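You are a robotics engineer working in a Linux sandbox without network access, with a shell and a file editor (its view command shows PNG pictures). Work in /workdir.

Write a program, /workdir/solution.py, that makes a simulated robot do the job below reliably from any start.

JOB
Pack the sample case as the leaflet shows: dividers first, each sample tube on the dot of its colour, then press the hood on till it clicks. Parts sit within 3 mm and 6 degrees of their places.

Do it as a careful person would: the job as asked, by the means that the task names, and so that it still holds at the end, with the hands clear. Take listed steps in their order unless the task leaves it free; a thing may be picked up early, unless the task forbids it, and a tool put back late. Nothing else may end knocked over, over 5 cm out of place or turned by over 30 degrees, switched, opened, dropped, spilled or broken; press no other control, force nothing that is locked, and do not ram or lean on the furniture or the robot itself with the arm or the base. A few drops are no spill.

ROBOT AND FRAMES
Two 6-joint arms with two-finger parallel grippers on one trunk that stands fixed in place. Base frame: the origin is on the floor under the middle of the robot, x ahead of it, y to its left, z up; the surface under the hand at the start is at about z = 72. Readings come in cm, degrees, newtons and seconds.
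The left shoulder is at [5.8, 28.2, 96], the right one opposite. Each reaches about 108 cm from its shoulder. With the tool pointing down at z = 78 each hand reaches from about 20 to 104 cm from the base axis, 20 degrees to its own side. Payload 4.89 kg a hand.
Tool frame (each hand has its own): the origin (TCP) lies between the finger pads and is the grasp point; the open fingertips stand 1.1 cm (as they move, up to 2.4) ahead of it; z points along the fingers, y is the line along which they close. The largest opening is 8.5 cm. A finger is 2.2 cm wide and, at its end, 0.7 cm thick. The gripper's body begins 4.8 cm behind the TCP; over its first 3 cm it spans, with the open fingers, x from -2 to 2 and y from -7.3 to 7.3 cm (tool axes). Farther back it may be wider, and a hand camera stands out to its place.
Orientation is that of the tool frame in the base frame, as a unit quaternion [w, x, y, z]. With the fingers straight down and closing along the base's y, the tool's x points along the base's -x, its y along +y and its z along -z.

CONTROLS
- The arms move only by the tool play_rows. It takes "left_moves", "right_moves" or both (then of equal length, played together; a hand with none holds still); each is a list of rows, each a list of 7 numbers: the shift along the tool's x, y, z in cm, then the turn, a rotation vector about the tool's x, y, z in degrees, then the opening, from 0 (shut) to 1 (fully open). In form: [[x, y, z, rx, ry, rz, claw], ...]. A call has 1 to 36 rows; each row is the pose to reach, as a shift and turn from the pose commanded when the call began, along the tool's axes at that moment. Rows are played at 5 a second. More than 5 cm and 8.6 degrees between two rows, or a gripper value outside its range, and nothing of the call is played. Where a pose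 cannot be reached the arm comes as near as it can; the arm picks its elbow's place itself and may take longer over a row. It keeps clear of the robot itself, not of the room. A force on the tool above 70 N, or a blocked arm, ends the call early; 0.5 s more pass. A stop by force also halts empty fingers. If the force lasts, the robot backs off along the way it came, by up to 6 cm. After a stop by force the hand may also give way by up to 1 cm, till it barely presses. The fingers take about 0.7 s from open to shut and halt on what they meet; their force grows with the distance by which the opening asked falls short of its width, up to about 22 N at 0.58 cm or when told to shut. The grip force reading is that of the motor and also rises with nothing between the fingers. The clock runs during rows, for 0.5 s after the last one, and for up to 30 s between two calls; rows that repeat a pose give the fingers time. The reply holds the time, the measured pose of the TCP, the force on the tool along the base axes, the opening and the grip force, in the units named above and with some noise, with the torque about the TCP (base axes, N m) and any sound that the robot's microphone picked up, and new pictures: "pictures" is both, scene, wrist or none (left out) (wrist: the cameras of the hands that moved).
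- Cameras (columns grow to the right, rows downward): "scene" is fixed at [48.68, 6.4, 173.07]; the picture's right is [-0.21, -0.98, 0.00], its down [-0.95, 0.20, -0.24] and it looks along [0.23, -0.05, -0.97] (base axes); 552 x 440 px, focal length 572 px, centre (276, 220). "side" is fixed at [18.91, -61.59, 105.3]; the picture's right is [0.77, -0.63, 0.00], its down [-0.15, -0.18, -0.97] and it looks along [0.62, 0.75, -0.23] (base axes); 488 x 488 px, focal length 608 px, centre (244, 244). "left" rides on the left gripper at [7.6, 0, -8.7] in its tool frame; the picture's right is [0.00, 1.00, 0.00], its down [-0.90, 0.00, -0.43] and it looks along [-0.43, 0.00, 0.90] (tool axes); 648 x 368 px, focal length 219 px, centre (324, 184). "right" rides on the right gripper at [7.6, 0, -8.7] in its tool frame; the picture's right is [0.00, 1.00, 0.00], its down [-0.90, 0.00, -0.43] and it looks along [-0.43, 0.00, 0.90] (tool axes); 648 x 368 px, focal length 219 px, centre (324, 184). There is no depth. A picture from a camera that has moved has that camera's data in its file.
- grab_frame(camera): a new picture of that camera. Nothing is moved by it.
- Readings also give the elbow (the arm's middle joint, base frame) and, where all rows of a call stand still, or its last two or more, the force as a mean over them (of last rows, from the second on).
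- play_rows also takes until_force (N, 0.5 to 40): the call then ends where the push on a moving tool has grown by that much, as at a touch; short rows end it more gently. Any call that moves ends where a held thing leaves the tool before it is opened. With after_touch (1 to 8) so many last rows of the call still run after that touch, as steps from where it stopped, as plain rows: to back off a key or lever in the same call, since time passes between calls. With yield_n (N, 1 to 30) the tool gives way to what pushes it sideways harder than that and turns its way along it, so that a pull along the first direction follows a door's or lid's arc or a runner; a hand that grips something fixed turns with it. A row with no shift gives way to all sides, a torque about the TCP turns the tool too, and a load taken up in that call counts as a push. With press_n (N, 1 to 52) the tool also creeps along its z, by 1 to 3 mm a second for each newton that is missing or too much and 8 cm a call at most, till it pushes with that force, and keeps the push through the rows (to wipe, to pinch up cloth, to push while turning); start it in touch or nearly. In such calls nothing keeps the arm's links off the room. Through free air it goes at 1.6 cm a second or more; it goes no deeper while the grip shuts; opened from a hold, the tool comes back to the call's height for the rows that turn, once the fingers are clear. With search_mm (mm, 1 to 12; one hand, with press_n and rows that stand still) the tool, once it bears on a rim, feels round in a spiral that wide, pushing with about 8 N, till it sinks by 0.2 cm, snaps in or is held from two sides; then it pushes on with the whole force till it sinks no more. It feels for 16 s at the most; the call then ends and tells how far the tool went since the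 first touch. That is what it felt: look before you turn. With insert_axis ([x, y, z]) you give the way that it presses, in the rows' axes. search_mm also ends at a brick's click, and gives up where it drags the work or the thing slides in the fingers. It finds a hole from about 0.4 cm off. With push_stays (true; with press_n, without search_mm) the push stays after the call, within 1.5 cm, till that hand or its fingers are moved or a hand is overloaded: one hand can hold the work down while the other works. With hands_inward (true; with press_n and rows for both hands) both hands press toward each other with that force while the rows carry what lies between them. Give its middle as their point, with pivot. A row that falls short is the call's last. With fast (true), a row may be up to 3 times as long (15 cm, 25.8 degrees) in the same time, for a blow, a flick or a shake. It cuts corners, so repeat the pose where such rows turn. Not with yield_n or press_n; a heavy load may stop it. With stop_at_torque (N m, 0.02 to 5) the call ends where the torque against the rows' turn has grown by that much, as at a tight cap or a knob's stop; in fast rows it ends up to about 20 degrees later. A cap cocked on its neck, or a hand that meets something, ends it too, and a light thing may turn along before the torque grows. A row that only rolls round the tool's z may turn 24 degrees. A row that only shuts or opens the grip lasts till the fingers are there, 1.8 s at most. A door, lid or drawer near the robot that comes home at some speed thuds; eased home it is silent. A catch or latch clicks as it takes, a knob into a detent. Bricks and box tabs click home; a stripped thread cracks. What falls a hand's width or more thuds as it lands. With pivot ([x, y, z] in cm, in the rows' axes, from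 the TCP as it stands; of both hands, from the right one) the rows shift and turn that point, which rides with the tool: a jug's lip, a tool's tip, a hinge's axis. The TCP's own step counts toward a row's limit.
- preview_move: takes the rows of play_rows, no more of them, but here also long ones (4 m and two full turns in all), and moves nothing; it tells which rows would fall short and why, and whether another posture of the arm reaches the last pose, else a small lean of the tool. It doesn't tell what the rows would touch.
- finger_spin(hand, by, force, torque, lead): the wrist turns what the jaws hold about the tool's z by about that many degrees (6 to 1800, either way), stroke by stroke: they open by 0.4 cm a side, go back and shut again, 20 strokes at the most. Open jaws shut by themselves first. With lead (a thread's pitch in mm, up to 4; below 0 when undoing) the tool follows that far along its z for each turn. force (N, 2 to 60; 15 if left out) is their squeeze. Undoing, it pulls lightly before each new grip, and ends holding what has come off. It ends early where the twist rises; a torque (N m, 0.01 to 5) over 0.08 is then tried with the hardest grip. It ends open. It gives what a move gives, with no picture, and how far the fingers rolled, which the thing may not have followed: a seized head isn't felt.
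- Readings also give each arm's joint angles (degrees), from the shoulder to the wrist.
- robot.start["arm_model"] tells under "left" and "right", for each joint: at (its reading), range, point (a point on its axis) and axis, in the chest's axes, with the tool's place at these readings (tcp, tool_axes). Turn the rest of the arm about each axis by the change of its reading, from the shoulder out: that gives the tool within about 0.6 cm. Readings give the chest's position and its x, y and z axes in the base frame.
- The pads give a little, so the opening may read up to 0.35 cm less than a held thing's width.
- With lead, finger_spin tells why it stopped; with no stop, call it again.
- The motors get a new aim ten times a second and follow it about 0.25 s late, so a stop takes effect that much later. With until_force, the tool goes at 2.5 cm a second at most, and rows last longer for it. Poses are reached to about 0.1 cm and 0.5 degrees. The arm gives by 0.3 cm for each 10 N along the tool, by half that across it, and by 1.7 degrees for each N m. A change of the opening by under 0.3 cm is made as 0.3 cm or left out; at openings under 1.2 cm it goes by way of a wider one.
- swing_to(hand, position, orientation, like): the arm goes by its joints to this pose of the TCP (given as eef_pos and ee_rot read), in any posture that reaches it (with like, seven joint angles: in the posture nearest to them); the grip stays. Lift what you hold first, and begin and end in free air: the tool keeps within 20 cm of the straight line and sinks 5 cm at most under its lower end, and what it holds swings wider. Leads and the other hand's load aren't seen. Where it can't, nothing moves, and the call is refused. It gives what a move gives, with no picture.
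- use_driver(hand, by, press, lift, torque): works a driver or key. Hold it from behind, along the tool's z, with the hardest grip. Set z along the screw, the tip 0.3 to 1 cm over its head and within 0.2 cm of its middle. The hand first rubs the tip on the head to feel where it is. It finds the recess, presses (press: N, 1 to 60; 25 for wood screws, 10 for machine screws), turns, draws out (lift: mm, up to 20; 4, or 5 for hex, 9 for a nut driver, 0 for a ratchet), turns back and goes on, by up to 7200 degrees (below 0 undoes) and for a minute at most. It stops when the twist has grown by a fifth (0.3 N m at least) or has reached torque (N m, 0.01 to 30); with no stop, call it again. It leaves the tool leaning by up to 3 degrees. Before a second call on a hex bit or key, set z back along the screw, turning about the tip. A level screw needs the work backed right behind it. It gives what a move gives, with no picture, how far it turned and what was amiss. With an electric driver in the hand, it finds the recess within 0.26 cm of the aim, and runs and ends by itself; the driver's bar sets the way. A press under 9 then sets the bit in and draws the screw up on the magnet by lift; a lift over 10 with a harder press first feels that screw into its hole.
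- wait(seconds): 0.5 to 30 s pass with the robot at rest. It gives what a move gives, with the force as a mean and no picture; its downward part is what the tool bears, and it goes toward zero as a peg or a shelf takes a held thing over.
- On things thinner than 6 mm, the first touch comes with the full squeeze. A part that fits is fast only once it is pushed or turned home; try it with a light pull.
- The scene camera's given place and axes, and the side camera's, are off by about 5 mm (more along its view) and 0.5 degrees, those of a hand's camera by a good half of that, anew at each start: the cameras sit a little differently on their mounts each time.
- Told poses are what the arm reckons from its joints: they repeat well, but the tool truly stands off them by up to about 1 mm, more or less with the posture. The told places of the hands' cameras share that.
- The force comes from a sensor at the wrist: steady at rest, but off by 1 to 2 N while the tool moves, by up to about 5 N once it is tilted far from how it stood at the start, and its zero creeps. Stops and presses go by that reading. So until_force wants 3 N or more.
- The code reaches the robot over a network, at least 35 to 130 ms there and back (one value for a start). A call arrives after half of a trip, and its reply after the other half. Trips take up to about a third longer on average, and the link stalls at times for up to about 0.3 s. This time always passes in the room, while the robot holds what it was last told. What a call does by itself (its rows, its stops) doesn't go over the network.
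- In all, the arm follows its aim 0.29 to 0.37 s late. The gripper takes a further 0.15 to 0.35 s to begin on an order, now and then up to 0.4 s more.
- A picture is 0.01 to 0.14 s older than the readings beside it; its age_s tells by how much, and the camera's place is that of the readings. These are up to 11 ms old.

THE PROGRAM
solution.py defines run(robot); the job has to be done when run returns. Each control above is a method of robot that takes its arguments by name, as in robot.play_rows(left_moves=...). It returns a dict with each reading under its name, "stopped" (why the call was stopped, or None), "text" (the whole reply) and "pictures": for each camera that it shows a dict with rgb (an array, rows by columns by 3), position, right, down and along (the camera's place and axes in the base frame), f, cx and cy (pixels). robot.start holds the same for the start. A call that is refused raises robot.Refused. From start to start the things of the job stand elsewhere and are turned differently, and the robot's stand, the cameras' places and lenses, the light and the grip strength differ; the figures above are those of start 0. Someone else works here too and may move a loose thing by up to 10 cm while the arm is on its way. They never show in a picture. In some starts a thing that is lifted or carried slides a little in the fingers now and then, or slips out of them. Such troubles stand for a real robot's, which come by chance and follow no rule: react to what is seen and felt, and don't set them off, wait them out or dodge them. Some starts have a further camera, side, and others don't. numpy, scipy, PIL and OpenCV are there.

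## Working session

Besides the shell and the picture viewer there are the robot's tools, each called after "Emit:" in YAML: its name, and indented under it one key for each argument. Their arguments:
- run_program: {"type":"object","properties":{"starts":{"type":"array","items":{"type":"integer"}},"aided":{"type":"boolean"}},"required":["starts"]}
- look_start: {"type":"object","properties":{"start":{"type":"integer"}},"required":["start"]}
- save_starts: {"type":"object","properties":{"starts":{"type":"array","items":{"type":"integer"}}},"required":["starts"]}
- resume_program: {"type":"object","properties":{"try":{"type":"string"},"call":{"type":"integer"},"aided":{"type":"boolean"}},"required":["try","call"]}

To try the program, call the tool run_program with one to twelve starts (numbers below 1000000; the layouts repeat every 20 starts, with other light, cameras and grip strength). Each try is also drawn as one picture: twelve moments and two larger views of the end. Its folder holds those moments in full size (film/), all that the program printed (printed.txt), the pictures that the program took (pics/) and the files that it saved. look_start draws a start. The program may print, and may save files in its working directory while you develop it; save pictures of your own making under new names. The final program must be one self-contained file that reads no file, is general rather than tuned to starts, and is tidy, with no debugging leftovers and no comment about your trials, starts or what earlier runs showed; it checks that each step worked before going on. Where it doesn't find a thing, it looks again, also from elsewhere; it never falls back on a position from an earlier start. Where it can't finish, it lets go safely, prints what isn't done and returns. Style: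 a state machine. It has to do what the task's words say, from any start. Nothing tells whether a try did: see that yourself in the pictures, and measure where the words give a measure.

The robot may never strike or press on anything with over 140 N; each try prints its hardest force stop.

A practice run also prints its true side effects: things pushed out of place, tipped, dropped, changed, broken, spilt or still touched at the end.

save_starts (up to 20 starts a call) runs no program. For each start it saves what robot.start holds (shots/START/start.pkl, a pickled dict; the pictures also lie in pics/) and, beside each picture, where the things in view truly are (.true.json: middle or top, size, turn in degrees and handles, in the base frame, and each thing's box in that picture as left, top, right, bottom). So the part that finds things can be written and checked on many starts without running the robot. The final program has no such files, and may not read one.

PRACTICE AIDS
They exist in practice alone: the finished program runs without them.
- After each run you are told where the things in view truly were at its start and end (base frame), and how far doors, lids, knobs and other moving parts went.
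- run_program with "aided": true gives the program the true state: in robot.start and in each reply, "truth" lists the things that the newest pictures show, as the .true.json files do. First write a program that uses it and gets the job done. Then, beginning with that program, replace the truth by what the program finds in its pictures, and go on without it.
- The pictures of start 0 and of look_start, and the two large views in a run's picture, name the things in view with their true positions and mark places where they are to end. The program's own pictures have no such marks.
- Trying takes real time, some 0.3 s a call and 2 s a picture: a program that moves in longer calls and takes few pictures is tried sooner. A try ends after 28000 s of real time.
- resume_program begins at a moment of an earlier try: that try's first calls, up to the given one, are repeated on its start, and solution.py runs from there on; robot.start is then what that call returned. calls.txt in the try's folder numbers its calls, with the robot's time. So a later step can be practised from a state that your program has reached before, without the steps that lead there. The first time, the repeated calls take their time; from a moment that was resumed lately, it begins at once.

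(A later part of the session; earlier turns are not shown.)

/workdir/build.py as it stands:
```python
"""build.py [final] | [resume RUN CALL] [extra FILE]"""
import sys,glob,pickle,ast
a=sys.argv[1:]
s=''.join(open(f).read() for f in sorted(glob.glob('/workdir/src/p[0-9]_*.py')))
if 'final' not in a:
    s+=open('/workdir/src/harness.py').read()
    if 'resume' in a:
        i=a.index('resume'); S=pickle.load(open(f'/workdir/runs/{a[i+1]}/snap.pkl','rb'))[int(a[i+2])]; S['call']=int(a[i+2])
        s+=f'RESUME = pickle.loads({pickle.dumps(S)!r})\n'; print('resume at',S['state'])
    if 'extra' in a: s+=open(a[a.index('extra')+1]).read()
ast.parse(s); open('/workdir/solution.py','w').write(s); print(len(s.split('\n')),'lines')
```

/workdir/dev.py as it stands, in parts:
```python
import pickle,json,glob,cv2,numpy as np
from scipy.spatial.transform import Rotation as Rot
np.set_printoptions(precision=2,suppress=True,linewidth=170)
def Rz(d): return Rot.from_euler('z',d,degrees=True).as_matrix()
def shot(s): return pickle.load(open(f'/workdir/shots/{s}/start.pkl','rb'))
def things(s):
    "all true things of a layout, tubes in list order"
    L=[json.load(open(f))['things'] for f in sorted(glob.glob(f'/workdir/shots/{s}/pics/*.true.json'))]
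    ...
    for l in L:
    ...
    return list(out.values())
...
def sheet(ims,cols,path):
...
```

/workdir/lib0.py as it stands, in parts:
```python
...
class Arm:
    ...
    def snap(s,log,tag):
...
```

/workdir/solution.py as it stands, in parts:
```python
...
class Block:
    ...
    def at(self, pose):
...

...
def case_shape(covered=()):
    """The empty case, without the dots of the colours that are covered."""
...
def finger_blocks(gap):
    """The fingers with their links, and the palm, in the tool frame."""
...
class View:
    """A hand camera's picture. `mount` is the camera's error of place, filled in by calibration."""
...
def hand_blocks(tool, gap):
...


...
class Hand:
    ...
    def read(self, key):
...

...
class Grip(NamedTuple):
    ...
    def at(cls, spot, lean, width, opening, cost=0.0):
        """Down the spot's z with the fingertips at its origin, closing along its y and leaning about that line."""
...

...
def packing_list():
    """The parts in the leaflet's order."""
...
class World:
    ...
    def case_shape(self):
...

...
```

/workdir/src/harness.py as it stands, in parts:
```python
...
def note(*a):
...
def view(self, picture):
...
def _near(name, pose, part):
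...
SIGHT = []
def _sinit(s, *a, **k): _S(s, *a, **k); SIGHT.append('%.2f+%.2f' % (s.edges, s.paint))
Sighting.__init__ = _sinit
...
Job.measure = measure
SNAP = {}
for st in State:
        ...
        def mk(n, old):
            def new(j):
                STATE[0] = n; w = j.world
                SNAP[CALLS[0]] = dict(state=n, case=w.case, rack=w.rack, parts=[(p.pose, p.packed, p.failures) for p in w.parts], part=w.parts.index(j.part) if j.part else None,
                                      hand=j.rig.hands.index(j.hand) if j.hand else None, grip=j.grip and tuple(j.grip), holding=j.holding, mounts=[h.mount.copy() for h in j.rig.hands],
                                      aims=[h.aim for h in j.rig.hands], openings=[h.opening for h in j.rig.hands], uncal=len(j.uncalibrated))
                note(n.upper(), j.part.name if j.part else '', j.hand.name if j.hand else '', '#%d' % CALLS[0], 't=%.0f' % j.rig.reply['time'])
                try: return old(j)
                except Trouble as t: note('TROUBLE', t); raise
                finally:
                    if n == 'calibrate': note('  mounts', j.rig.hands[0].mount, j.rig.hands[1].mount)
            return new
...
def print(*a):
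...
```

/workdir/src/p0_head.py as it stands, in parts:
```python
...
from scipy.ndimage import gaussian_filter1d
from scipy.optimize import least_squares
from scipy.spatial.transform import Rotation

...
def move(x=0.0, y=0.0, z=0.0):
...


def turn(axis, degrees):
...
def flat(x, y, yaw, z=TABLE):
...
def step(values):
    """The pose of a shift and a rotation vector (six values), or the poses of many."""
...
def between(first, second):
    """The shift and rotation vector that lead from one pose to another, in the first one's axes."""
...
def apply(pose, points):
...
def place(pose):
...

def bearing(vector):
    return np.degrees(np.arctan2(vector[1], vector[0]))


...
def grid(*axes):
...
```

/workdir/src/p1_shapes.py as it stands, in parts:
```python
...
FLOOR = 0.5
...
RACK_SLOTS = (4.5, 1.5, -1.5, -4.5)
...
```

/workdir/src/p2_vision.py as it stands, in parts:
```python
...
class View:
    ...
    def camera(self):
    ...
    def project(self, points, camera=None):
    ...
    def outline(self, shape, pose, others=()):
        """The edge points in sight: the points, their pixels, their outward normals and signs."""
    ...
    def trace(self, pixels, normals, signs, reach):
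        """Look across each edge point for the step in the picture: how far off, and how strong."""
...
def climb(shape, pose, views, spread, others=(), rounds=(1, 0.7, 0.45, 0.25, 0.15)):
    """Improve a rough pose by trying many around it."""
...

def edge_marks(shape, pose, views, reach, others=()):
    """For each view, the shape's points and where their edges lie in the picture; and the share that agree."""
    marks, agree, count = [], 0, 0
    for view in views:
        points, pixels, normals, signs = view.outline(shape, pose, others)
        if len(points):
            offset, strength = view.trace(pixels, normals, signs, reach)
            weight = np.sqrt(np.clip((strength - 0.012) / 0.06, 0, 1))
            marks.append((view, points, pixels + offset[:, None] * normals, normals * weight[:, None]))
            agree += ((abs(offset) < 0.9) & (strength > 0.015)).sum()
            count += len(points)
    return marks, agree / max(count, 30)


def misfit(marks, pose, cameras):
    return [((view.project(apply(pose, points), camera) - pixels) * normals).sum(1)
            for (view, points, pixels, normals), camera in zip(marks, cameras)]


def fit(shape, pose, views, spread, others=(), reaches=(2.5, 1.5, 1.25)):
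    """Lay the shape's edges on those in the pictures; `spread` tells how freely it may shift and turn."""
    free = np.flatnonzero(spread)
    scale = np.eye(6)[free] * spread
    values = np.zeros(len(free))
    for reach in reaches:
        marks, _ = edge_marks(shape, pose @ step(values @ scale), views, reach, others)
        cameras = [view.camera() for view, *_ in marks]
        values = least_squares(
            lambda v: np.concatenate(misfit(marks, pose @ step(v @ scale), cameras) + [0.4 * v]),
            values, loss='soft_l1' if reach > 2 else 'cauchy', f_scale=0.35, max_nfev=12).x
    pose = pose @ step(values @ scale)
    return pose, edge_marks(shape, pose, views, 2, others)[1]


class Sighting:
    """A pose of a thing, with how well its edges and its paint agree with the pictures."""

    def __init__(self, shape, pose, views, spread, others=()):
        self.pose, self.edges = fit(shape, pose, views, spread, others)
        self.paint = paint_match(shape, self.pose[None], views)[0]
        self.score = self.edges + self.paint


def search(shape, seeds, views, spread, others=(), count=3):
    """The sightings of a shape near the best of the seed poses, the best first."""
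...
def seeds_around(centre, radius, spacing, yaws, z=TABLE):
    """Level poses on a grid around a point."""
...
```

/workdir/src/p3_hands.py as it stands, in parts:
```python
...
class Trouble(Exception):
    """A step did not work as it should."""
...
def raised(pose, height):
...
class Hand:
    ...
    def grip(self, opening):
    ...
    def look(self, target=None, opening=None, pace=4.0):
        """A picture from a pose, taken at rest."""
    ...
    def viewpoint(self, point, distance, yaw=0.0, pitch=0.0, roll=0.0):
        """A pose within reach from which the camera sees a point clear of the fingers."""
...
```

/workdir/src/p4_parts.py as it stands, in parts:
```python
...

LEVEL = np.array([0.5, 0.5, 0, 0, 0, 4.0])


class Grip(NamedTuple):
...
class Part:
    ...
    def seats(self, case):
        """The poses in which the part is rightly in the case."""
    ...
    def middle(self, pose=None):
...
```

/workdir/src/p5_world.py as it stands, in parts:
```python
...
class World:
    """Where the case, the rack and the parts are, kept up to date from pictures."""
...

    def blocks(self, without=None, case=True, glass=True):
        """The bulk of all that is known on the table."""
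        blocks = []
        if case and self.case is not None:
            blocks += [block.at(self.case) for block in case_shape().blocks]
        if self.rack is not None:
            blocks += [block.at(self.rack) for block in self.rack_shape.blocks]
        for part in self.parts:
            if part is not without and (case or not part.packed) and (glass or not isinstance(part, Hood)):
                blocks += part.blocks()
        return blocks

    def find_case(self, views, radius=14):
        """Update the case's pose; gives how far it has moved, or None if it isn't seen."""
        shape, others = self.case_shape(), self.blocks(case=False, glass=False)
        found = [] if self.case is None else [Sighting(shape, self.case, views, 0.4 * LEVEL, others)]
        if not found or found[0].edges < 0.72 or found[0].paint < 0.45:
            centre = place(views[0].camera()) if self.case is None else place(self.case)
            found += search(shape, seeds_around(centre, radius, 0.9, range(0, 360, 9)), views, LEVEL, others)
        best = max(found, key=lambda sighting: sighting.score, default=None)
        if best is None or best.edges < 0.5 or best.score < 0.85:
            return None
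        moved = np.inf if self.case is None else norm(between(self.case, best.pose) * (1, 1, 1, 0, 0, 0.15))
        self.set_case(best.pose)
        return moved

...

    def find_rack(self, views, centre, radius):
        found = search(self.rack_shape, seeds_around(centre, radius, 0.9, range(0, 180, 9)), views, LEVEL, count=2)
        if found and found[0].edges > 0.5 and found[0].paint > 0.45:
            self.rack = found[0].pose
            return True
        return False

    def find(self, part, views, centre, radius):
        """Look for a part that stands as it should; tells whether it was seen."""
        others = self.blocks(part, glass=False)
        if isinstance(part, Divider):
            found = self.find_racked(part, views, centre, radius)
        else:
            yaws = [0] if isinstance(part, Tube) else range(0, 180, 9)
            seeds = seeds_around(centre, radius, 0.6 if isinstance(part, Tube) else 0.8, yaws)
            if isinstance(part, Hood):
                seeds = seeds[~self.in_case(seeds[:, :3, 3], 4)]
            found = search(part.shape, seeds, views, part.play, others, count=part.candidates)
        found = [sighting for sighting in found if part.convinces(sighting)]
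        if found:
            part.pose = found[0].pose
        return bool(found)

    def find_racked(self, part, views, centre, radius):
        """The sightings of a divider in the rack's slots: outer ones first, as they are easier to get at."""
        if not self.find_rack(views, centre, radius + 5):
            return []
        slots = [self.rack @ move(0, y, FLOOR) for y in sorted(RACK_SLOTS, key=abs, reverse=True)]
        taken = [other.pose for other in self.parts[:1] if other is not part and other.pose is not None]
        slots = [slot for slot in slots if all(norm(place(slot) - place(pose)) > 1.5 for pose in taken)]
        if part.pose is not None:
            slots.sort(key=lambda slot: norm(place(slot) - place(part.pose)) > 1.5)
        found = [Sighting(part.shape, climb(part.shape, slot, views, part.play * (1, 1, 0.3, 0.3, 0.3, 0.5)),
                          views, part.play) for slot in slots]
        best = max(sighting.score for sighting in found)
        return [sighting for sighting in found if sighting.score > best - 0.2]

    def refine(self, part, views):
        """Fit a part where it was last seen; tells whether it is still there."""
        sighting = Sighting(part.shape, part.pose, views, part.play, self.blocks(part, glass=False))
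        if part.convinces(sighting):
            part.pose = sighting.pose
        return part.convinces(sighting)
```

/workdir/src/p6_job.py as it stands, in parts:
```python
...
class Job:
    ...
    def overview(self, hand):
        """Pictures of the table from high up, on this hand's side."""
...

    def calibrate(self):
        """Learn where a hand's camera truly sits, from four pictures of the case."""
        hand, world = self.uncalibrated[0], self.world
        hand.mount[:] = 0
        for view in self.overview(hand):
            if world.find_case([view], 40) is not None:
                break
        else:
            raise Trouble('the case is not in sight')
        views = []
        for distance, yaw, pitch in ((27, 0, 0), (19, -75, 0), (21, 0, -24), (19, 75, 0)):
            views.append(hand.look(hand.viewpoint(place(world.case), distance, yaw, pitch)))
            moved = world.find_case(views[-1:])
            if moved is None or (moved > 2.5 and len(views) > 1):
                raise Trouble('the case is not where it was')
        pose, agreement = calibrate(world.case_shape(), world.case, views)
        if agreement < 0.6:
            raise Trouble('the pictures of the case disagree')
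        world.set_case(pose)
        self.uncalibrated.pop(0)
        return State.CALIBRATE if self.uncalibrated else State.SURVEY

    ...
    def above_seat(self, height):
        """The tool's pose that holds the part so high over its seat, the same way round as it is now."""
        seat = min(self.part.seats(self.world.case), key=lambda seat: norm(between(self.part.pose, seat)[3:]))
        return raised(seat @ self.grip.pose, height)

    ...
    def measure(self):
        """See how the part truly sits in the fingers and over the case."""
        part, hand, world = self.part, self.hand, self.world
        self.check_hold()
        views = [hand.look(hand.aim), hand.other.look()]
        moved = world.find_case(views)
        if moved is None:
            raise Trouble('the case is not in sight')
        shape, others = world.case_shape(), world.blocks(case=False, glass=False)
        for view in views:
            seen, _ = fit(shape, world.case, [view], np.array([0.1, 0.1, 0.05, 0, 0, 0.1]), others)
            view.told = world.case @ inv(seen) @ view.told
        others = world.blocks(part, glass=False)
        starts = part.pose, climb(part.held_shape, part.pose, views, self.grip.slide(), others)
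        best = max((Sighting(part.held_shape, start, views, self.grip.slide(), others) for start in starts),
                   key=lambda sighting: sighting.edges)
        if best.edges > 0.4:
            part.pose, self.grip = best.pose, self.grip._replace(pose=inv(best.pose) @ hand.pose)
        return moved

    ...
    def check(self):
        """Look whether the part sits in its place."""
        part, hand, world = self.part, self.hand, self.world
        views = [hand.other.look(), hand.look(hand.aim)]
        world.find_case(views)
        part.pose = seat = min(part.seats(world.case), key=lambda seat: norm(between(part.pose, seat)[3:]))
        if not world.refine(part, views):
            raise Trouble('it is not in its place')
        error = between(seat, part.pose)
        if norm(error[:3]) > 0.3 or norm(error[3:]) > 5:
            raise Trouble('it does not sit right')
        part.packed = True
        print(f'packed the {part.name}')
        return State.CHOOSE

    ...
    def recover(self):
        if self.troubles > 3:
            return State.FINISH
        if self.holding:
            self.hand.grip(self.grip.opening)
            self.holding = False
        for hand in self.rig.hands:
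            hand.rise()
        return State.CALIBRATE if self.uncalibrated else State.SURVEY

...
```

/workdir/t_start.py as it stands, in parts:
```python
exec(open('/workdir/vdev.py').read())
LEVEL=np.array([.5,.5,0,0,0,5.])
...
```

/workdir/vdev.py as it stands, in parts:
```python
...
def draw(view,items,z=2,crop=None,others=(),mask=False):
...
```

```bash
cd /workdir && head -20 runs/008_start2/notes.txt
cat > ldev.py <<'EOF'
exec(open('/workdir/vdev.py').read())
for f in sorted(glob.glob('/workdir/src/p[3-9]_*.py')): exec(open(f).read())
def load(run):
    L,E=pickle.load(open(f'/workdir/runs/{run}/log.pkl','rb')); return L,E
def lview(l,mount=None):
    pic={**l['pic'],'rgb':cv2.imdecode(l['pic']['rgb'],1)}
    return View(pic,l['mount'].copy() if mount is None else mount,[b.at(l['T']) for b in finger_blocks(l['gap'])]+hand_blocks(l['To'],l['gapo']))
PARTS={p.name:p for p in packing_list()}
def show(run,ids,z=3,crop=(200,150),cols=3,path='/workdir/tmp/a.png',kinds=None):
    L,E=load(run); ims=[]
    for i in ids:
        v=lview(L[i]); items=[]
        for k,ix,pose,x in E:
            if i in ix and pose is not None and (kinds is None or k in kinds):
                items.append((case_shape([n.split()[0] for n in x]) if k=='case' else PARTS[x].held_shape if k=='measure' else PARTS[x].shape,pose))
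        im=draw(v,items,z,crop if items else None) if items or not crop else cv2.resize(v.rgb,(int(crop[0]*z),int(crop[0]*z*368/648)))
        cv2.putText(im,str(i),(5,20),0,.7,(255,255,0),2); ims.append(im)
    sheet(ims,cols,path)
EOF
python -c "
exec(open('ldev.py').read()); show('008_start2',range(4),1,None,2)"
```

```text
CALIBRATE   #0 t=0
  case [0] inf .78+.80 err[-0.22  0.58  0.05] tilt 0.0/0
  case [2] 0.59 .47+.92 .60+.92 err[0.16 0.13 0.05] tilt 0.0/0
  case [3] None .39+.86 .31+.89 
TROUBLE the case is not where it was
  mounts [0. 0. 0. 0. 0. 0.] [0. 0. 0. 0. 0. 0.]
> calibrate : the case is not where it was
RECOVER   #5 t=14
CALIBRATE   #5 t=14
  case [4] 0.56 .79+.78 err[-0.23  0.52  0.05] tilt 0.0/0
  case [6] 0.57 .45+.92 .59+.92 err[0.17 0.11 0.05] tilt 0.0/0
  case [7] None .38+.87 .38+.90 
TROUBLE the case is not where it was
  mounts [0. 0. 0. 0. 0. 0.] [0. 0. 0. 0. 0. 0.]
> calibrate : the case is not where it was
RECOVER   #9 t=27
CALIBRATE   #9 t=27
  case [8] 0.58 .77+.75 err[-0.23  0.53  0.05] tilt 0.0/0
  case [10] 0.55 .48+.92 .61+.92 err[0.13 0.11 0.05] tilt 0.0/0
  case [11] None .37+.86 .34+.88 
```

View /workdir/tmp/a.png

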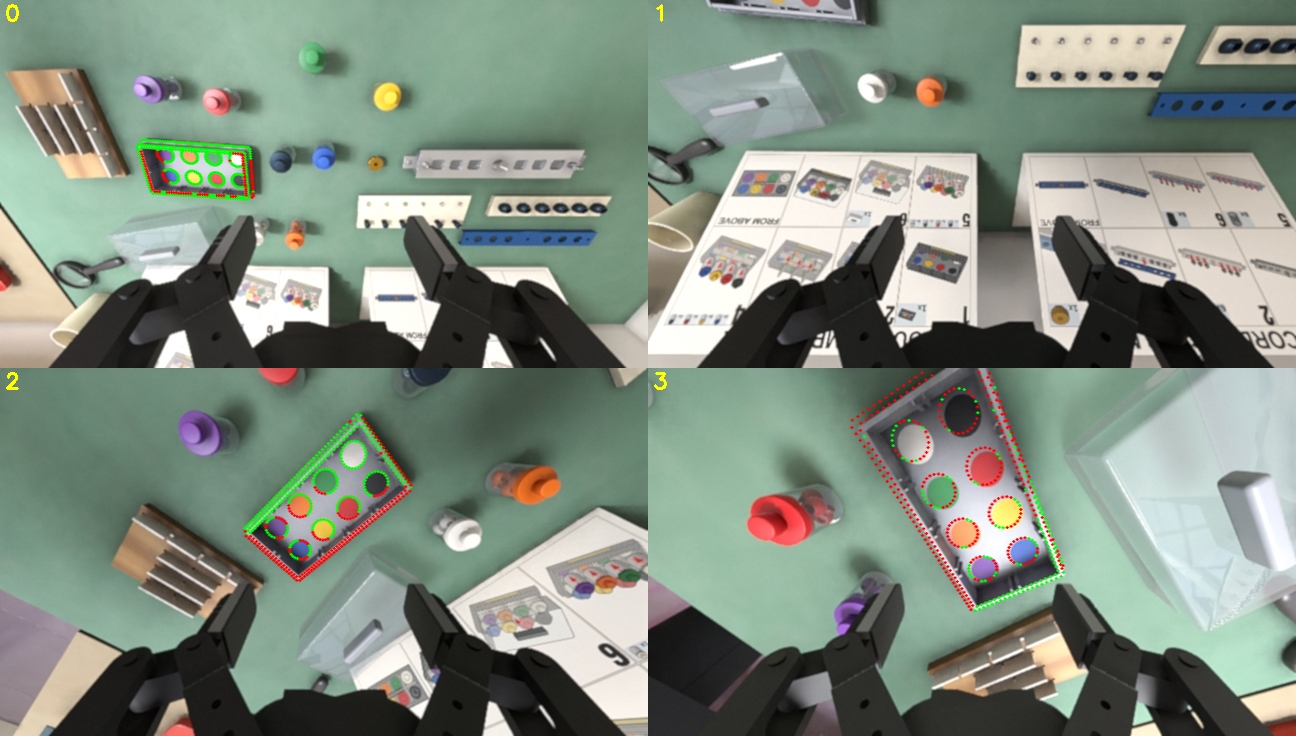

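```bash
cd /workdir && python - <<'EOF'
s=open('src/p2_vision.py').read()
a=s.index("def calibrate(")
s=s[:a]+'''def calibrate(shape, poses, views):
    """Find a camera's error of place from pictures of one thing, given its seeming pose in each.

    Gives the thing's true pose and the share of its edges that agree in the worst picture.
    """
    mount = views[0].mount
    scale = np.array([0.5, 0.5, 0.5, 0.6, 0.6, 0.6])
    start = flat(*place(poses[0])[:2], bearing(poses[0][:, 0]))
    values = np.r_[mount / scale, np.zeros(4)]

    def thing(v):
        return start @ step([v[6], v[7], 0.1 * v[8], 0, 0, 3 * v[9]])

    for softness in (2.0, 0.4, 0.25):
        marks = [mark for pose, view in zip(poses, views) for mark in edge_marks(shape, pose, [view], 1.5)[0]]
        values = least_squares(
            lambda v: np.concatenate(
                misfit(marks, thing(v), [view.told @ step(v[:6] * scale) for view, *_ in marks]) + [0.5 * v]),
            values, loss='cauchy', f_scale=softness, max_nfev=25).x
        mount[:] = values[:6] * scale
        poses = [thing(values)] * len(views)
    return poses[0], min(edge_marks(shape, poses[0], [view], 2)[1] for view in views)


'''
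open('src/p2_vision.py','w').write(s)
s=open('src/p6_job.py').read()
a=s.index("        for view in self.overview(hand):"); b=s.index("        if agreement < 0.6")
s=s[:a]+'''        shape = world.case_shape()

        def seeming_pose(views, centre, radius):
            found = search(shape, seeds_around(centre, radius, 0.9, range(0, 360, 9)), views, UNCALIBRATED)
            if not found or found[0].edges < 0.55 or found[0].paint < 0.35:
                raise Trouble('the case is not in sight')
            return found[0].pose

        pose = seeming_pose(self.overview(hand), place(hand.pose) - (8, 0, 0), 42)
        poses, views = [], []
        for distance, yaw, pitch in ((27, 0, 0), (20, -75, 0), (21, 0, -24), (20, 75, 0)):
            views.append(hand.look(hand.viewpoint(place(pose), distance, yaw, pitch)))
            pose = seeming_pose(views[-1:], place(pose), 13)
            poses.append(pose)
        pose, agreement = calibrate(shape, poses, views)
'''+s[b:]
open('src/p6_job.py','w').write(s)
s=open('src/p4_parts.py').read()
s=s.replace("LEVEL = np.array([0.5, 0.5, 0, 0, 0, 4.0])\n","LEVEL = np.array([0.5, 0.5, 0, 0, 0, 4.0])\nUNCALIBRATED = np.array([0.5, 0.5, 0.6, 0.7, 0.7, 4.0])\n")
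open('src/p4_parts.py','w').write(s)
s=open('src/harness.py').read()
s=s.replace("if n == 'calibrate': note('  mounts', j.rig.hands[0].mount, j.rig.hands[1].mount)","if n == 'calibrate': note('  mounts', j.rig.hands[0].mount, j.rig.hands[1].mount, ' '.join(SIGHT[-8:]), CAL[-1:])")
s=s.replace("SNAP = {}","CAL = []\n_cal = calibrate\ndef calibrate(*a):\n    o = _cal(*a); CAL.append((round(o[1], 2), _near('', o[0], None))); return o\nSNAP = {}")
open('src/harness.py','w').write(s)
EOF
python build.py
```

```text
1370 lines
```

Emit:
run_program:
  starts: [2]
  aided: true

```text
start 2: the program ran to its end; ended at 194 s after 38 calls; force stops 0; side effects: none; picture: runs/009_start2/film.png
truly, at the start (base frame, cm): sample case middle [63.1, -0.6, 73.5], turned -94.0 degrees; long divider middle [55.7, -16.3, 73.7], turned 2.0 degrees; short divider middle [56.1, -25.2, 73.7], turned 2.0 degrees; short divider middle [56.0, -22.2, 73.7], turned 2.0 degrees; short divider middle [55.8, -19.2, 73.7], turned 2.0 degrees; sample tube middle [60.4, 14.7, 75.3], turned 135.0 degrees; sample tube middle [51.3, 6.3, 75.3], turned 79.0 degrees; sample tube middle [50.6, 30.6, 75.3], turned 34.0 degrees; sample tube middle [59.8, 21.6, 75.3], turned -103.0 degrees; sample tube middle [75.6, 8.3, 75.3], turned 86.0 degrees; sample tube middle [45.9, 20.1, 75.3], turned 180.0 degrees; sample tube middle [76.2, 16.0, 75.3], turned 23.0 degrees; sample tube middle [49.7, -2.8, 75.3], turned 101.0 degrees; case hood middle [77.4, -8.8, 76.1], turned -80.0 degrees; divider rack middle [55.9, -20.7, 72.6], turned 2.0 degrees; thumb nut middle [62.0, 30.7, 72.8], turned 0.0 degrees
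truly, at the end (base frame, cm): sample case middle [63.1, -0.6, 73.5], turned -94.0 degrees; long divider middle [55.7, -16.3, 73.7], turned 2.0 degrees; short divider middle [56.1, -25.2, 73.7], turned 2.0 degrees; short divider middle [56.0, -22.2, 73.7], turned 2.0 degrees; short divider middle [55.8, -19.2, 73.7], turned 2.0 degrees; sample tube middle [60.4, 14.7, 75.3], turned 135.0 degrees; sample tube middle [51.3, 6.3, 75.3], turned 79.0 degrees; sample tube middle [50.6, 30.6, 75.3], turned 34.0 degrees; sample tube middle [59.8, 21.6, 75.3], turned -103.0 degrees; sample tube middle [75.6, 8.3, 75.3], turned 86.0 degrees; sample tube middle [45.9, 20.1, 75.3], turned 180.0 degrees; sample tube middle [76.2, 16.0, 75.3], turned 23.0 degrees; sample tube middle [49.7, -2.8, 75.3], turned 101.0 degrees; case hood middle [77.4, -8.8, 76.1], turned -80.0 degrees; thumb nut middle [62.0, 30.7, 72.8], turned 0.0 degrees; small spring middle [70.4, 41.1, 73.0], turned 0.0 degrees
seek long divider: it is nowhere in sight
seek long divider: it is nowhere in sight
seek long divider: it is nowhere in sight
seek long divider: it is nowhere in sight
Not done: long divider, first short divider, second short divider, third short divider, black tube, red tube, yellow tube, blue tube, purple tube, orange tube, green tube, white tube, hood
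calls 38 pics 28 cpu 91 t 194
```

```bash
cd /workdir && head -90 $(ls -d runs/* | tail -1)/notes.txt | cut -c1-230
```

```text
CALIBRATE   #0 t=0
  mounts [-0.17  0.31 -0.34  0.18 -0.48  0.43] [0. 0. 0. 0. 0. 0.] 0.92+0.62 0.97+0.92 0.91+0.89 0.93+0.85 0.97+0.91 [(np.float64(0.9), 'err[-0.03 -0.13  0.03] tilt 0.0/0')]
CALIBRATE   #7 t=21
  mounts [-0.17  0.31 -0.34  0.18 -0.48  0.43] [-0.43  0.2   0.09  0.06  0.22  0.15] 0.91+0.89 0.93+0.85 0.97+0.91 0.95+0.74 0.96+0.92 0.98+0.89 0.94+0.88 1.00+0.92 [(np.float64(0.94), 'err[ 0.05  0.03 -0.01] tilt 0.0/0')]
SURVEY   #14 t=45
  case [12, 13, 14, 15] 0.13 .59+.66 .58+.66 err[-0.04  0.11  0.05] tilt 0.0/0
  find long divider [12, 13, 14, 15] False .60+.39 .53+.35 
  find first short divider [12, 13, 14, 15] False .60+.39 .60+.39 
  find second short divider [12, 13, 14, 15] False .60+.39 .60+.39 
  find third short divider [12, 13, 14, 15] False .60+.39 .60+.39 
  find black tube [12, 13, 14, 15] True .82+.59 err[-0.26 -0.06  0.27] tilt 0.7/0
  find red tube [12, 13, 14, 15] True .79+.46 err[-0.11 -0.03  0.12] tilt 0.4/0
  find yellow tube [12, 13, 14, 15] True .67+.53 err[ 0.07 -0.08  0.3 ] tilt 3.5/0
  find blue tube [12, 13, 14, 15] True .82+.57 err[-0.33 -0.16  0.34] tilt 0.6/0
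  find purple tube [12, 13, 14, 15] True .65+.47 err[-0.07 -0.02  0.17] tilt 0.8/0
  find orange tube [12, 13, 14, 15] True .66+.85 err[-0.23  0.05  0.25] tilt 2.5/0
  find green tube [12, 13, 14, 15] True .83+.58 err[-0.21  0.08  0.07] tilt 2.3/0
  find white tube [12, 13, 14, 15] True .68+.65 .17+.43 .43+.40 err[-0.13 -0.08  0.23] tilt 0.2/0
  find hood [12, 13, 14, 15] True .60+.73 .58+.73 .59+.73 .60+.73 err[-0.28  0.24  0.14] tilt 1.1/0
CHOOSE   #19 t=60
LOCATE long divider  #19 t=60
SEEK long divider  #19 t=60
TROUBLE it is nowhere in sight
> seek long divider: it is nowhere in sight
RECOVER long divider  #19 t=60
SURVEY long divider  #19 t=60
  case [16, 17, 18, 19] 0.04 .57+.65 .57+.65 err[-0.01  0.14  0.05] tilt 0.0/0
  find long divider [16, 17, 18, 19] False .57+.39 .59+.31 
  find first short divider [16, 17, 18, 19] False .56+.39 .59+.31 
  find second short divider [16, 17, 18, 19] False .56+.39 .59+.31 
  find third short divider [16, 17, 18, 19] False .56+.39 .59+.31 
  find black tube [16, 17, 18, 19] True .80+.58 err[-0.27 -0.07  0.35] tilt 1.4/0
  find red tube [16, 17, 18, 19] True .83+.47 err[-0.08 -0.02  0.14] tilt 0.3/0
  find yellow tube [16, 17, 18, 19] True .68+.53 err[ 0.05 -0.11  0.29] tilt 2.4/0
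  find blue tube [16, 17, 18, 19] True .84+.61 err[-0.32 -0.16  0.37] tilt 0.8/0
  find purple tube [16, 17, 18, 19] True .62+.47 err[-0.07 -0.03  0.2 ] tilt 0.8/0
  find orange tube [16, 17, 18, 19] True .67+.84 err[-0.23  0.06  0.27] tilt 2.3/0
  find green tube [16, 17, 18, 19] True .81+.57 err[-0.19  0.07  0.11] tilt 2.2/0
  find white tube [16, 17, 18, 19] True .67+.66 .20+.46 .28+.47 err[-0.11 -0.06  0.26] tilt 0.8/0
  find hood [16, 17, 18, 19] True .57+.72 .56+.73 .57+.71 .56+.73 err[-0.22  0.16  0.06] tilt 0.8/0
CHOOSE long divider  #25 t=96
LOCATE long divider  #25 t=96
SEEK long divider  #25 t=96
TROUBLE it is nowhere in sight
> seek long divider: it is nowhere in sight
RECOVER long divider  #25 t=96
SURVEY long divider  #25 t=96
  case [20, 21, 22, 23] 0.03 .58+.65 .58+.65 err[-0.02  0.12  0.05] tilt 0.0/0
  find long divider [20, 21, 22, 23] False .55+.38 .59+.32 
  find first short divider [20, 21, 22, 23] False .59+.32 .59+.32 
  find second short divider [20, 21, 22, 23] False .55+.38 .59+.32 
  find third short divider [20, 21, 22, 23] False .55+.38 .59+.32 
  find black tube [20, 21, 22, 23] True .80+.57 err[-0.26 -0.08  0.29] tilt 0.6/0
  find red tube [20, 21, 22, 23] True .80+.44 err[-0.1  -0.04  0.15] tilt 0.2/0
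  find yellow tube [20, 21, 22, 23] True .66+.50 err[ 0.06 -0.09  0.24] tilt 2.5/0
  find blue tube [20, 21, 22, 23] True .83+.61 err[-0.33 -0.17  0.36] tilt 0.7/0
  find purple tube [20, 21, 22, 23] True .69+.47 err[-0.05 -0.01  0.14] tilt 0.9/0
  find orange tube [20, 21, 22, 23] True .68+.84 err[-0.23  0.02  0.25] tilt 2.2/0
  find green tube [20, 21, 22, 23] True .85+.58 err[-0.2   0.07  0.07] tilt 2.3/0
  find white tube [20, 21, 22, 23] True .66+.65 .19+.47 .36+.43 err[-0.12 -0.09  0.22] tilt 0.4/0
  find hood [20, 21, 22, 23] True .59+.73 .59+.73 .59+.74 .55+.72 .22+.43 err[-0.23  0.14  0.05] tilt 0.9/0
CHOOSE long divider  #31 t=132
LOCATE long divider  #31 t=132
SEEK long divider  #31 t=132
TROUBLE it is nowhere in sight
> seek long divider: it is nowhere in sight
RECOVER long divider  #31 t=132
SURVEY long divider  #31 t=132
  case [24, 25, 26, 27] 0.01 .58+.66 .58+.66 err[-0.01  0.12  0.05] tilt 0.0/0
  find long divider [24, 25, 26, 27] False .57+.39 .57+.39 
  find first short divider [24, 25, 26, 27] False .57+.31 .57+.39 
  find second short divider [24, 25, 26, 27] False .57+.39 .57+.39 
  find third short divider [24, 25, 26, 27] False .57+.31 .57+.39 
  find black tube [24, 25, 26, 27] True .78+.57 err[-0.25 -0.07  0.29] tilt 0.7/0
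  find red tube [24, 25, 26, 27] True .81+.46 err[-0.08 -0.03  0.13] tilt 0.3/0
  find yellow tube [24, 25, 26, 27] True .67+.49 err[ 0.06 -0.09  0.27] tilt 2.8/0
  find blue tube [24, 25, 26, 27] True .84+.61 err[-0.31 -0.16  0.35] tilt 0.6/0
  find purple tube [24, 25, 26, 27] True .64+.47 err[-0.05 -0.02  0.17] tilt 0.6/0
  find orange tube [24, 25, 26, 27] True .65+.84 err[-0.21  0.04  0.27] tilt 2.3/0
  find green tube [24, 25, 26, 27] True .80+.58 err[-0.18  0.07  0.08] tilt 2.2/0
  find white tube [24, 25, 26, 27] True .67+.66 .19+.38 .22+.43 err[-0.11 -0.07  0.21] tilt 0.4/0
  find hood [24, 25, 26, 27] True .55+.74 .55+.74 .54+.74 .54+.74 err[-0.22  0.11  0.06] tilt 0.6/0
CHOOSE long divider  #37 t=168
LOCATE long divider  #37 t=168
SEEK long divider  #37 t=168
TROUBLE it is nowhere in sight
> seek long divider: it is nowhere in sight
RECOVER long divider  #37 t=168
FINISH long divider  #37 t=168
> Not done: long divider, first short divider, second short divider, third short divider, black tube, red tube, yellow tube, blue tube, purple tube, orange tube, green tube, white tube, hood
```

```bash
cd /workdir && python - <<'EOF'
s=open('src/p2_vision.py').read()
a=s.index("def edge_marks("); b=s.index("def misfit(")
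s=s[:a]+'''def edge_marks(shape, pose, views, reach, others=()):
    """For each view, the shape's points, where their edges lie in the picture, and weighted normals."""
    marks = []
    for view in views:
        points, pixels, normals, signs = view.outline(shape, pose, others)
        if len(points):
            offset, strength = view.trace(pixels, normals, signs, reach)
            weight = np.sqrt(np.clip((strength - 0.012) / 0.06, 0, 1))
            marks.append((view, points, pixels + offset[:, None] * normals, normals * weight[:, None]))
    return marks


def agreement(shape, pose, views, others=()):
    """The share of the shape's edges that the pictures bear out, each picture given a little slack."""
    agree, count = 0, 0
    slack = grid(*[np.linspace(-1.2, 1.2, 7)] * 2)
    for view in views:
        points, pixels, normals, signs = view.outline(shape, pose, others)
        if len(points):
            offset, strength = view.trace(pixels, normals, signs, 2.5)
            agree += ((abs(offset - slack @ normals.T) < 0.8) & (strength > 0.015)).sum(1).max()
            count += len(points)
    return agree / max(count, 30)


'''+s[b:]
s=s.replace("marks, _ = edge_marks(","marks = edge_marks(").replace("return pose, edge_marks(shape, pose, views, 2, others)[1]","return pose")
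s=s.replace("    pose = pose @ step(values @ scale)\n    return pose\n","    return pose @ step(values @ scale)\n")
s=s.replace("        self.pose, self.edges = fit(shape, pose, views, spread, others)\n","        self.pose = fit(shape, pose, views, spread, others)\n        self.edges = agreement(shape, self.pose, views, others)\n")
s=s.replace("[view], 1.5)[0]]","[view], 1.5)]").replace("min(edge_marks(shape, poses[0], [view], 2)[1] for view in views)","min(agreement(shape, poses[0], [view]) for view in views)")
open('src/p2_vision.py','w').write(s)
s=open('src/p6_job.py').read()
s=s.replace("seen, _ = fit(","seen = fit(").replace("pose, agreement = calibrate(","pose, share = calibrate(").replace("if agreement < 0.6","if share < 0.6")
open('src/p6_job.py','w').write(s)
s=open('src/p5_world.py').read()
a=s.index("    def find_rack("); b=s.index("    def find(self")
s=s[:a]+'''    def find_rack(self, views, centre, radius):
        """Update the rack's pose, and that of the dividers in it; tells whether it was seen."""
        shape, others = self.rack_shape, self.blocks(rack=False, glass=False)
        found = [] if self.rack is None else [Sighting(shape, self.rack, views, 0.5 * LEVEL, others)]
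        if not found or found[0].edges < 0.7 or found[0].paint < 0.3:
            found += search(shape, seeds_around(centre, radius, 0.9, range(0, 180, 9)), views, LEVEL, count=2)
        best = max(found, key=lambda sighting: sighting.score, default=None)
        if best is None or best.edges < 0.45 or best.paint < 0.2:
            return False
        if self.rack is not None:
            best.pose = nearest([best.pose, best.pose @ turn('z', 180)], self.rack)
            for part in self.parts:
                if isinstance(part, Divider) and part.pose is not None and not part.packed:
                    if (abs(apply(inv(self.rack), part.middle())) < (8.8, 5.5, 3)).all():
                        part.pose = best.pose @ inv(self.rack) @ part.pose
        self.rack = best.pose
        return True

'''+s[b:]
s=s.replace("def blocks(self, without=None, case=True, glass=True):","def blocks(self, without=None, case=True, rack=True, glass=True):").replace("        if self.rack is not None:\n            blocks +=","        if rack and self.rack is not None:\n            blocks +=")
a=s.index("        slots = [self.rack @"); b=s.index("    def refine")
s=s[:a]+'''        taken = [other.middle() for other in self.parts
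                 if isinstance(other, Divider) and other is not part and other.pose is not None]
        slots = [self.rack @ move(0, y, FLOOR) for y in sorted(RACK_SLOTS, key=abs, reverse=True)]
        slots = [slot for slot in slots if all(norm(part.middle(slot) - middle) > 1.5 for middle in taken)]
        found = [Sighting(part.shape, climb(part.shape, slot, views, part.play * (1, 1, 0.3, 0.3, 0.3, 0.5)),
                          views, part.play) for slot in slots]
        return [sighting for sighting in found if sighting.edges > max(other.edges for other in found) - 0.15]

'''+s[b:]
s=s.replace("found[0].edges < 0.72 or","found[0].edges < 0.7 or")
open('src/p5_world.py','w').write(s)
s=open('src/p0_head.py').read()
s=s.replace("def bearing(vector):",'''def nearest(poses, pose):
    """Of several poses, the one that is turned least against a given one."""
    return max(poses, key=lambda other: (other[:3, :3] * pose[:3, :3]).sum())


def bearing(vector):''')
open('src/p0_head.py','w').write(s)
s=open('src/p6_job.py').read()
s=s.replace("        seat = min(self.part.seats(self.world.case), key=lambda seat: norm(between(self.part.pose, seat)[3:]))\n        return raised(seat @ self.grip.pose, height)","        return raised(nearest(self.part.seats(self.world.case), self.part.pose) @ self.grip.pose, height)")
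s=s.replace("min(part.seats(world.case), key=lambda seat: norm(between(part.pose, seat)[3:]))","nearest(part.seats(world.case), part.pose)")
s=s.replace("if self.troubles > 3:","if self.troubles > 1:")
open('src/p6_job.py','w').write(s)
exec(open('ldev.py').read())
L,E=load('009_start2'); V=[lview(L[i]) for i in range(12,16)]
w=World(); w.case=E[0][2]; t0=time.time(); print(w.find_case(V))
S0=Sighting.__init__
def si(s,*a): S0(s,*a); print('%.2f+%.2f'%(s.edges,s.paint),end=' ')
Sighting.__init__=si
for p in w.parts[:5]+w.parts[-1:]: print(p.name,w.find(p,V,np.array([70,5.]),48),None if p.pose is None else place(p.pose),'%.1f'%(time.time()-t0))
EOF
python build.py
```

```text
0.0035921613194553007
0.79+0.39 0.60+0.29 0.85+0.62 0.61+0.36 0.49+0.35 0.49+0.33 long divider True [ 55.84 -17.33  73.1 ] 2.4
0.79+0.39 0.92+0.58 0.92+0.60 0.92+0.59 first short divider True [ 56.24 -26.4   73.3 ] 2.7
0.77+0.39 0.92+0.59 0.92+0.59 second short divider True [ 55.96 -20.45  73.25] 2.9
0.77+0.39 0.92+0.59 third short divider True [ 56.08 -23.47  73.31] 3.0
0.77+0.59 black tube True [60.15 14.68 72.3 ] 3.3
0.73+0.73 0.73+0.73 0.57+0.58 0.73+0.73 hood True [77.14 -8.49 72.14] 5.9
1394 lines
```

```bash
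cd /workdir && python - <<'EOF'
exec(open('ldev.py').read())
L,E=load('009_start2'); V=[lview(L[i]) for i in range(12,16)]
w=World(); w.case=E[0][2]
for p in w.parts[:4]: w.find(p,V,np.array([70,5.]),48)
print(place(w.rack),[place(v.camera()) for v in V])
sheet([draw(v,[(w.rack_shape,w.rack)]+[(p.shape,p.pose) for p in w.parts[:4]],3,(200,160),mask=True) for v in V],2,'tmp/a.png')
EOF
```

```text
[ 56.03 -20.65  72.  ] [array([ 48.61, -10.52, 109.62]), array([ 69.14, -10.56, 108.14]), array([ 48.51,  21.72, 110.08]), array([ 69.07,  21.7 , 108.67])]
```

View /workdir/tmp/a.png

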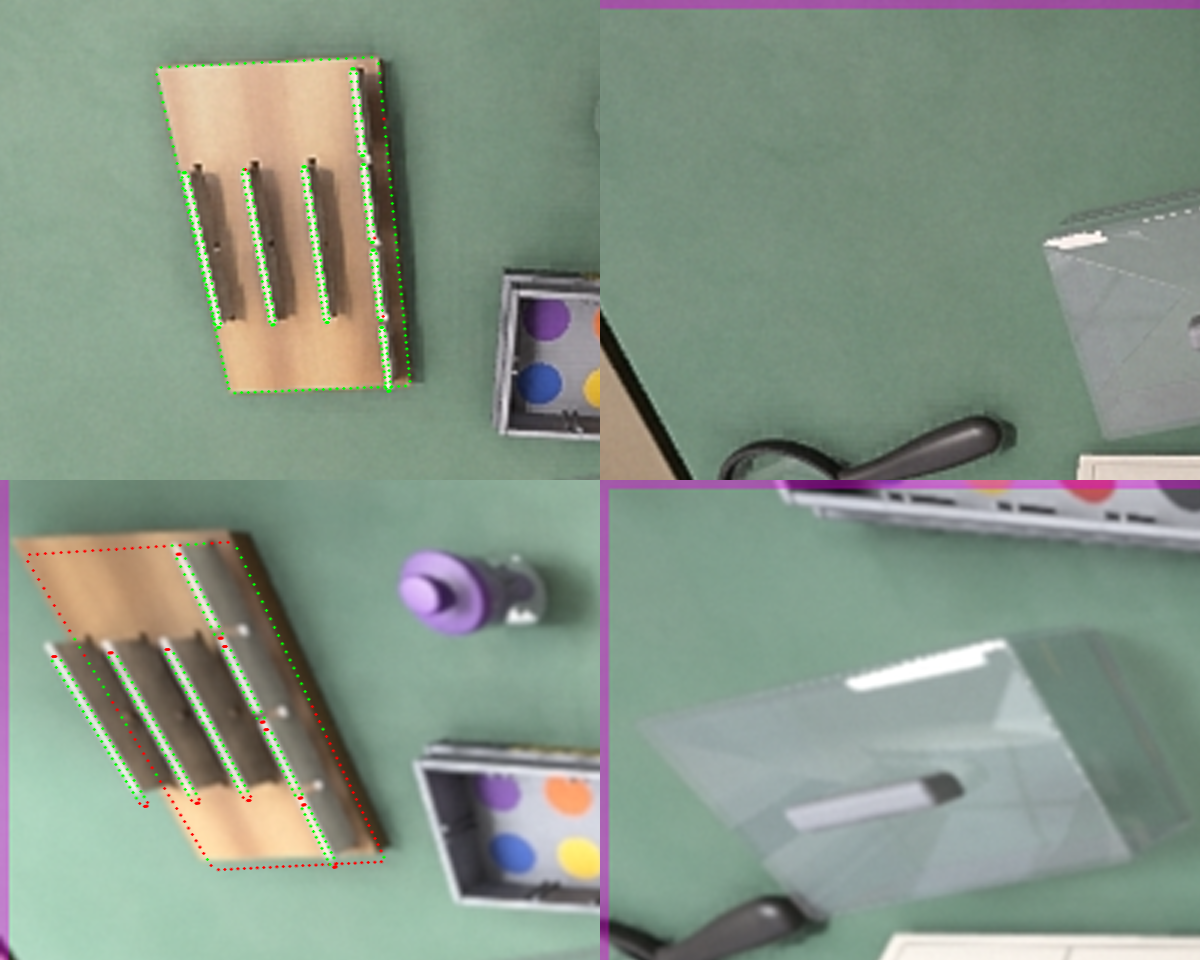

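```bash
cd /workdir && python - <<'EOF'
s=open('src/p2_vision.py').read()
a=s.index("def misfit("); b=s.index("class Sighting")
s=s[:a]+'''def misfit(marks, pose, cameras):
    """How many pixels each of the shape's points lies beside its edge in the picture."""
    return np.concatenate([((view.project(apply(pose, points), camera) - pixels) * normals).sum(1)
                           for (view, points, pixels, normals), camera in zip(marks, cameras)] + [[]])


def solve(errors_at, values, softness, pull, rounds=4):
    """Least squares that discounts errors beyond `softness` and pulls the values toward zero."""
    units = np.eye(len(values))
    for _ in range(rounds):
        errors = errors_at(values)
        slopes = np.array([errors_at(values + 1e-3 * axis) - errors for axis in units]) / 1e-3
        weighted = slopes / (1 + (errors / softness) ** 2)
        values = values - np.linalg.solve(weighted @ slopes.T + pull * units, weighted @ errors + pull * values)
    return values


def fit(shape, pose, views, spread, others=()):
    """Lay the shape's edges on those in the pictures; `spread` tells how freely it may shift and turn."""
    scale = np.diag(spread)[np.flatnonzero(spread)]
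    values = np.zeros(len(scale))
    for reach, softness in ((3, 1.5), (2, 0.6), (1.5, 0.4)):
        marks = edge_marks(shape, pose @ step(values @ scale), views, reach, others)
        cameras = [view.camera() for view, *_ in marks]
        values = solve(lambda v: misfit(marks, pose @ step(v @ scale), cameras), values, softness, 1.0)
    return pose @ step(values @ scale)


'''+s[b:]
a=s.index("        values = least_squares(\n            lambda v: np.concatenate(\n                misfit(marks, thing"); b=s.index("        mount[:] = values")
s=s[:a]+'''        values = solve(lambda v: misfit(marks, thing(v), [view.told @ step(v[:6] * scale) for view, *_ in marks]),
                       values, softness, 0.5, rounds=8)
'''+s[b:]
open('src/p2_vision.py','w').write(s)
s=open('src/p0_head.py').read()
s=s.replace("from scipy.optimize import least_squares\n","")
open('src/p0_head.py','w').write(s)
exec(open('ldev.py').read()); np.set_printoptions(precision=3)
from scipy.optimize import least_squares
L,E=load('009_start2'); cs=case_shape()
for ids in ([0,2,3,4,5],[6,8,9,10,11]):
    m=np.zeros(6); V=[lview(L[i],m) for i in ids]; print(V[0].focus,V[0].centre)
    P=[search(cs,seeds_around(np.array([63,-.6]),2,.5,[-94]),[v],UNCALIBRATED)[0].pose for v in V]
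    marks=[mk for p,v in zip(P,V) for mk in edge_marks(cs,p,[v],1.5)]
    for free in ([],[0],[1],[0,1],[0,1,2,3]):
        def f(x,parts=False):
            e=np.zeros(4); e[free]=x[10:]; T=flat(63.1,-.6,-94)@step([*x[6:9],0,0,x[9]]); out=[]
            for v,pts,pix,nn in marks:
                q=apply(inv(v.told@step(x[:6])),apply(T,pts)); q=q[:,:2]/q[:,2:]; q=q*(1+e[1]*(q**2).sum(1,keepdims=True))
                out.append(((q*v.focus*(1+e[0])+v.centre+e[2:]-pix)*nn).sum(1))
            return out if parts else np.concatenate(out+[x[8:9]*5])
        o=least_squares(f,np.zeros(10+len(free)),loss='cauchy',f_scale=.4,x_scale='jac')
        print(free,o.x,'%.1f'%o.cost,np.array([np.median(abs(r)) for r in f(o.x,True)]))
EOF
```

```text
218.7 [323.5 183.5]
[] [-0.225  0.29  -0.34   0.119 -0.237 -0.034  0.131 -0.021 -0.027 -0.162] 88.3 [0.333 0.245 0.186 0.24  0.24 ]
[0] [-0.243  0.282 -0.288  0.103 -0.187 -0.045  0.132 -0.022 -0.029 -0.134 -0.003] 87.7 [0.331 0.228 0.175 0.231 0.243]
[1] [-0.21   0.284 -0.37   0.119 -0.293 -0.014  0.134 -0.024 -0.037 -0.207  0.007] 86.3 [0.324 0.233 0.176 0.227 0.215]
[0, 1] [-0.225  0.279 -0.333  0.109 -0.252 -0.023  0.134 -0.025 -0.038 -0.183 -0.002  0.006] 86.0 [0.317 0.225 0.17  0.225 0.225]
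[0, 1, 2, 3] [-0.227  0.273 -0.315  0.08  -0.15  -0.011  0.133 -0.026 -0.041 -0.178 -0.003  0.005  0.409  0.066] 85.8 [0.312 0.227 0.17  0.221 0.223]
218.7 [323.5 183.5]
[] [-0.363  0.218  0.097  0.117 -0.046  0.448 -0.03   0.044 -0.056 -0.048] 63.0 [0.137 0.165 0.176 0.128 0.174]
[0] [-0.363  0.218  0.099  0.116 -0.047  0.449 -0.03   0.044 -0.055 -0.05  -0.   ] 62.9 [0.136 0.165 0.176 0.128 0.174]
[1] [-0.364  0.22   0.065  0.127 -0.045  0.468 -0.031  0.042 -0.06  -0.075  0.006] 61.5 [0.137 0.161 0.18  0.13  0.156]
[0, 1] [-0.368  0.22   0.044  0.131 -0.031  0.462 -0.031  0.042 -0.062 -0.064  0.001  0.007] 61.4 [0.138 0.159 0.178 0.13  0.158]
[0, 1, 2, 3] [-0.364  0.215  0.039 -0.124 -0.098  0.46  -0.032  0.042 -0.068 -0.072  0.001  0.003 -0.227  0.971] 60.9 [0.137 0.161 0.187 0.14  0.151]
```

```bash
cd /workdir && python - <<'EOF'
s=open('src/p6_job.py').read()
a=s.index("        for distance, yaw, pitch in (("); b=s.index("            pose = seeming_pose(views[-1:]")
s=s[:a]+'''        for stand in ((32, 0, 0, 0), (21, -75, 0, 0), (22, -30, 0, 28), (22, 0, -25, 0), (22, 30, 0, -28), (21, 75, 0, 0)):
            views.append(hand.look(hand.viewpoint(place(pose), *stand)))
'''+s[b:]
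s=s.replace("np.array([0.1, 0.1, 0.05, 0, 0, 0.1])","np.array([0.1, 0.1, 0.05, 0.1, 0.1, 0.1])")
open('src/p6_job.py','w').write(s)
EOF
python build.py
```

```text
1400 lines
```

Emit:
run_program:
  starts: [2]
  aided: true

```text
start 2: the program ran to its end; ended at 157 s after 54 calls; force stops 0; side effects: none; picture: runs/010_start2/film.png
truly, at the start (base frame, cm): sample case middle [63.1, -0.6, 73.5], turned -94.0 degrees; long divider middle [55.7, -16.3, 73.7], turned 2.0 degrees; short divider middle [56.1, -25.2, 73.7], turned 2.0 degrees; short divider middle [56.0, -22.2, 73.7], turned 2.0 degrees; short divider middle [55.8, -19.2, 73.7], turned 2.0 degrees; sample tube middle [60.4, 14.7, 75.3], turned 135.0 degrees; sample tube middle [51.3, 6.3, 75.3], turned 79.0 degrees; sample tube middle [50.6, 30.6, 75.3], turned 34.0 degrees; sample tube middle [59.8, 21.6, 75.3], turned -103.0 degrees; sample tube middle [75.6, 8.3, 75.3], turned 86.0 degrees; sample tube middle [45.9, 20.1, 75.3], turned 180.0 degrees; sample tube middle [76.2, 16.0, 75.3], turned 23.0 degrees; sample tube middle [49.7, -2.8, 75.3], turned 101.0 degrees; case hood middle [77.4, -8.8, 76.1], turned -80.0 degrees; divider rack middle [55.9, -20.7, 72.6], turned 2.0 degrees; thumb nut middle [62.0, 30.7, 72.8], turned 0.0 degrees
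truly, at the end (base frame, cm): sample case middle [63.1, -0.7, 73.5], turned -94.0 degrees; long divider middle [63.1, -0.7, 73.7], turned 86.0 degrees; short divider middle [56.1, -25.2, 73.7], turned 2.0 degrees; short divider middle [56.0, -22.2, 73.7], turned 2.0 degrees; short divider middle [55.8, -19.2, 73.7], turned 2.0 degrees; sample tube middle [60.4, 14.7, 75.3], turned 135.0 degrees; sample tube middle [51.3, 6.3, 75.3], turned 79.0 degrees; sample tube middle [50.6, 30.6, 75.3], turned 34.0 degrees; sample tube middle [59.8, 21.6, 75.3], turned -103.0 degrees; sample tube middle [75.6, 8.3, 75.3], turned 86.0 degrees; sample tube middle [45.9, 20.1, 75.3], turned 180.0 degrees; sample tube middle [76.2, 16.0, 75.3], turned 23.0 degrees; sample tube middle [49.7, -2.8, 75.3], turned 101.0 degrees; case hood middle [77.4, -8.8, 76.1], turned -80.0 degrees; thumb nut middle [62.0, 30.7, 72.8], turned 0.0 degrees; small spring middle [70.4, 41.1, 73.0], turned 0.0 degrees
check long divider: it does not sit right
seek long divider: it is nowhere in sight
Not done: long divider, first short divider, second short divider, third short divider, black tube, red tube, yellow tube, blue tube, purple tube, orange tube, green tube, white tube, hood
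calls 54 pics 34 cpu 25 t 157
```

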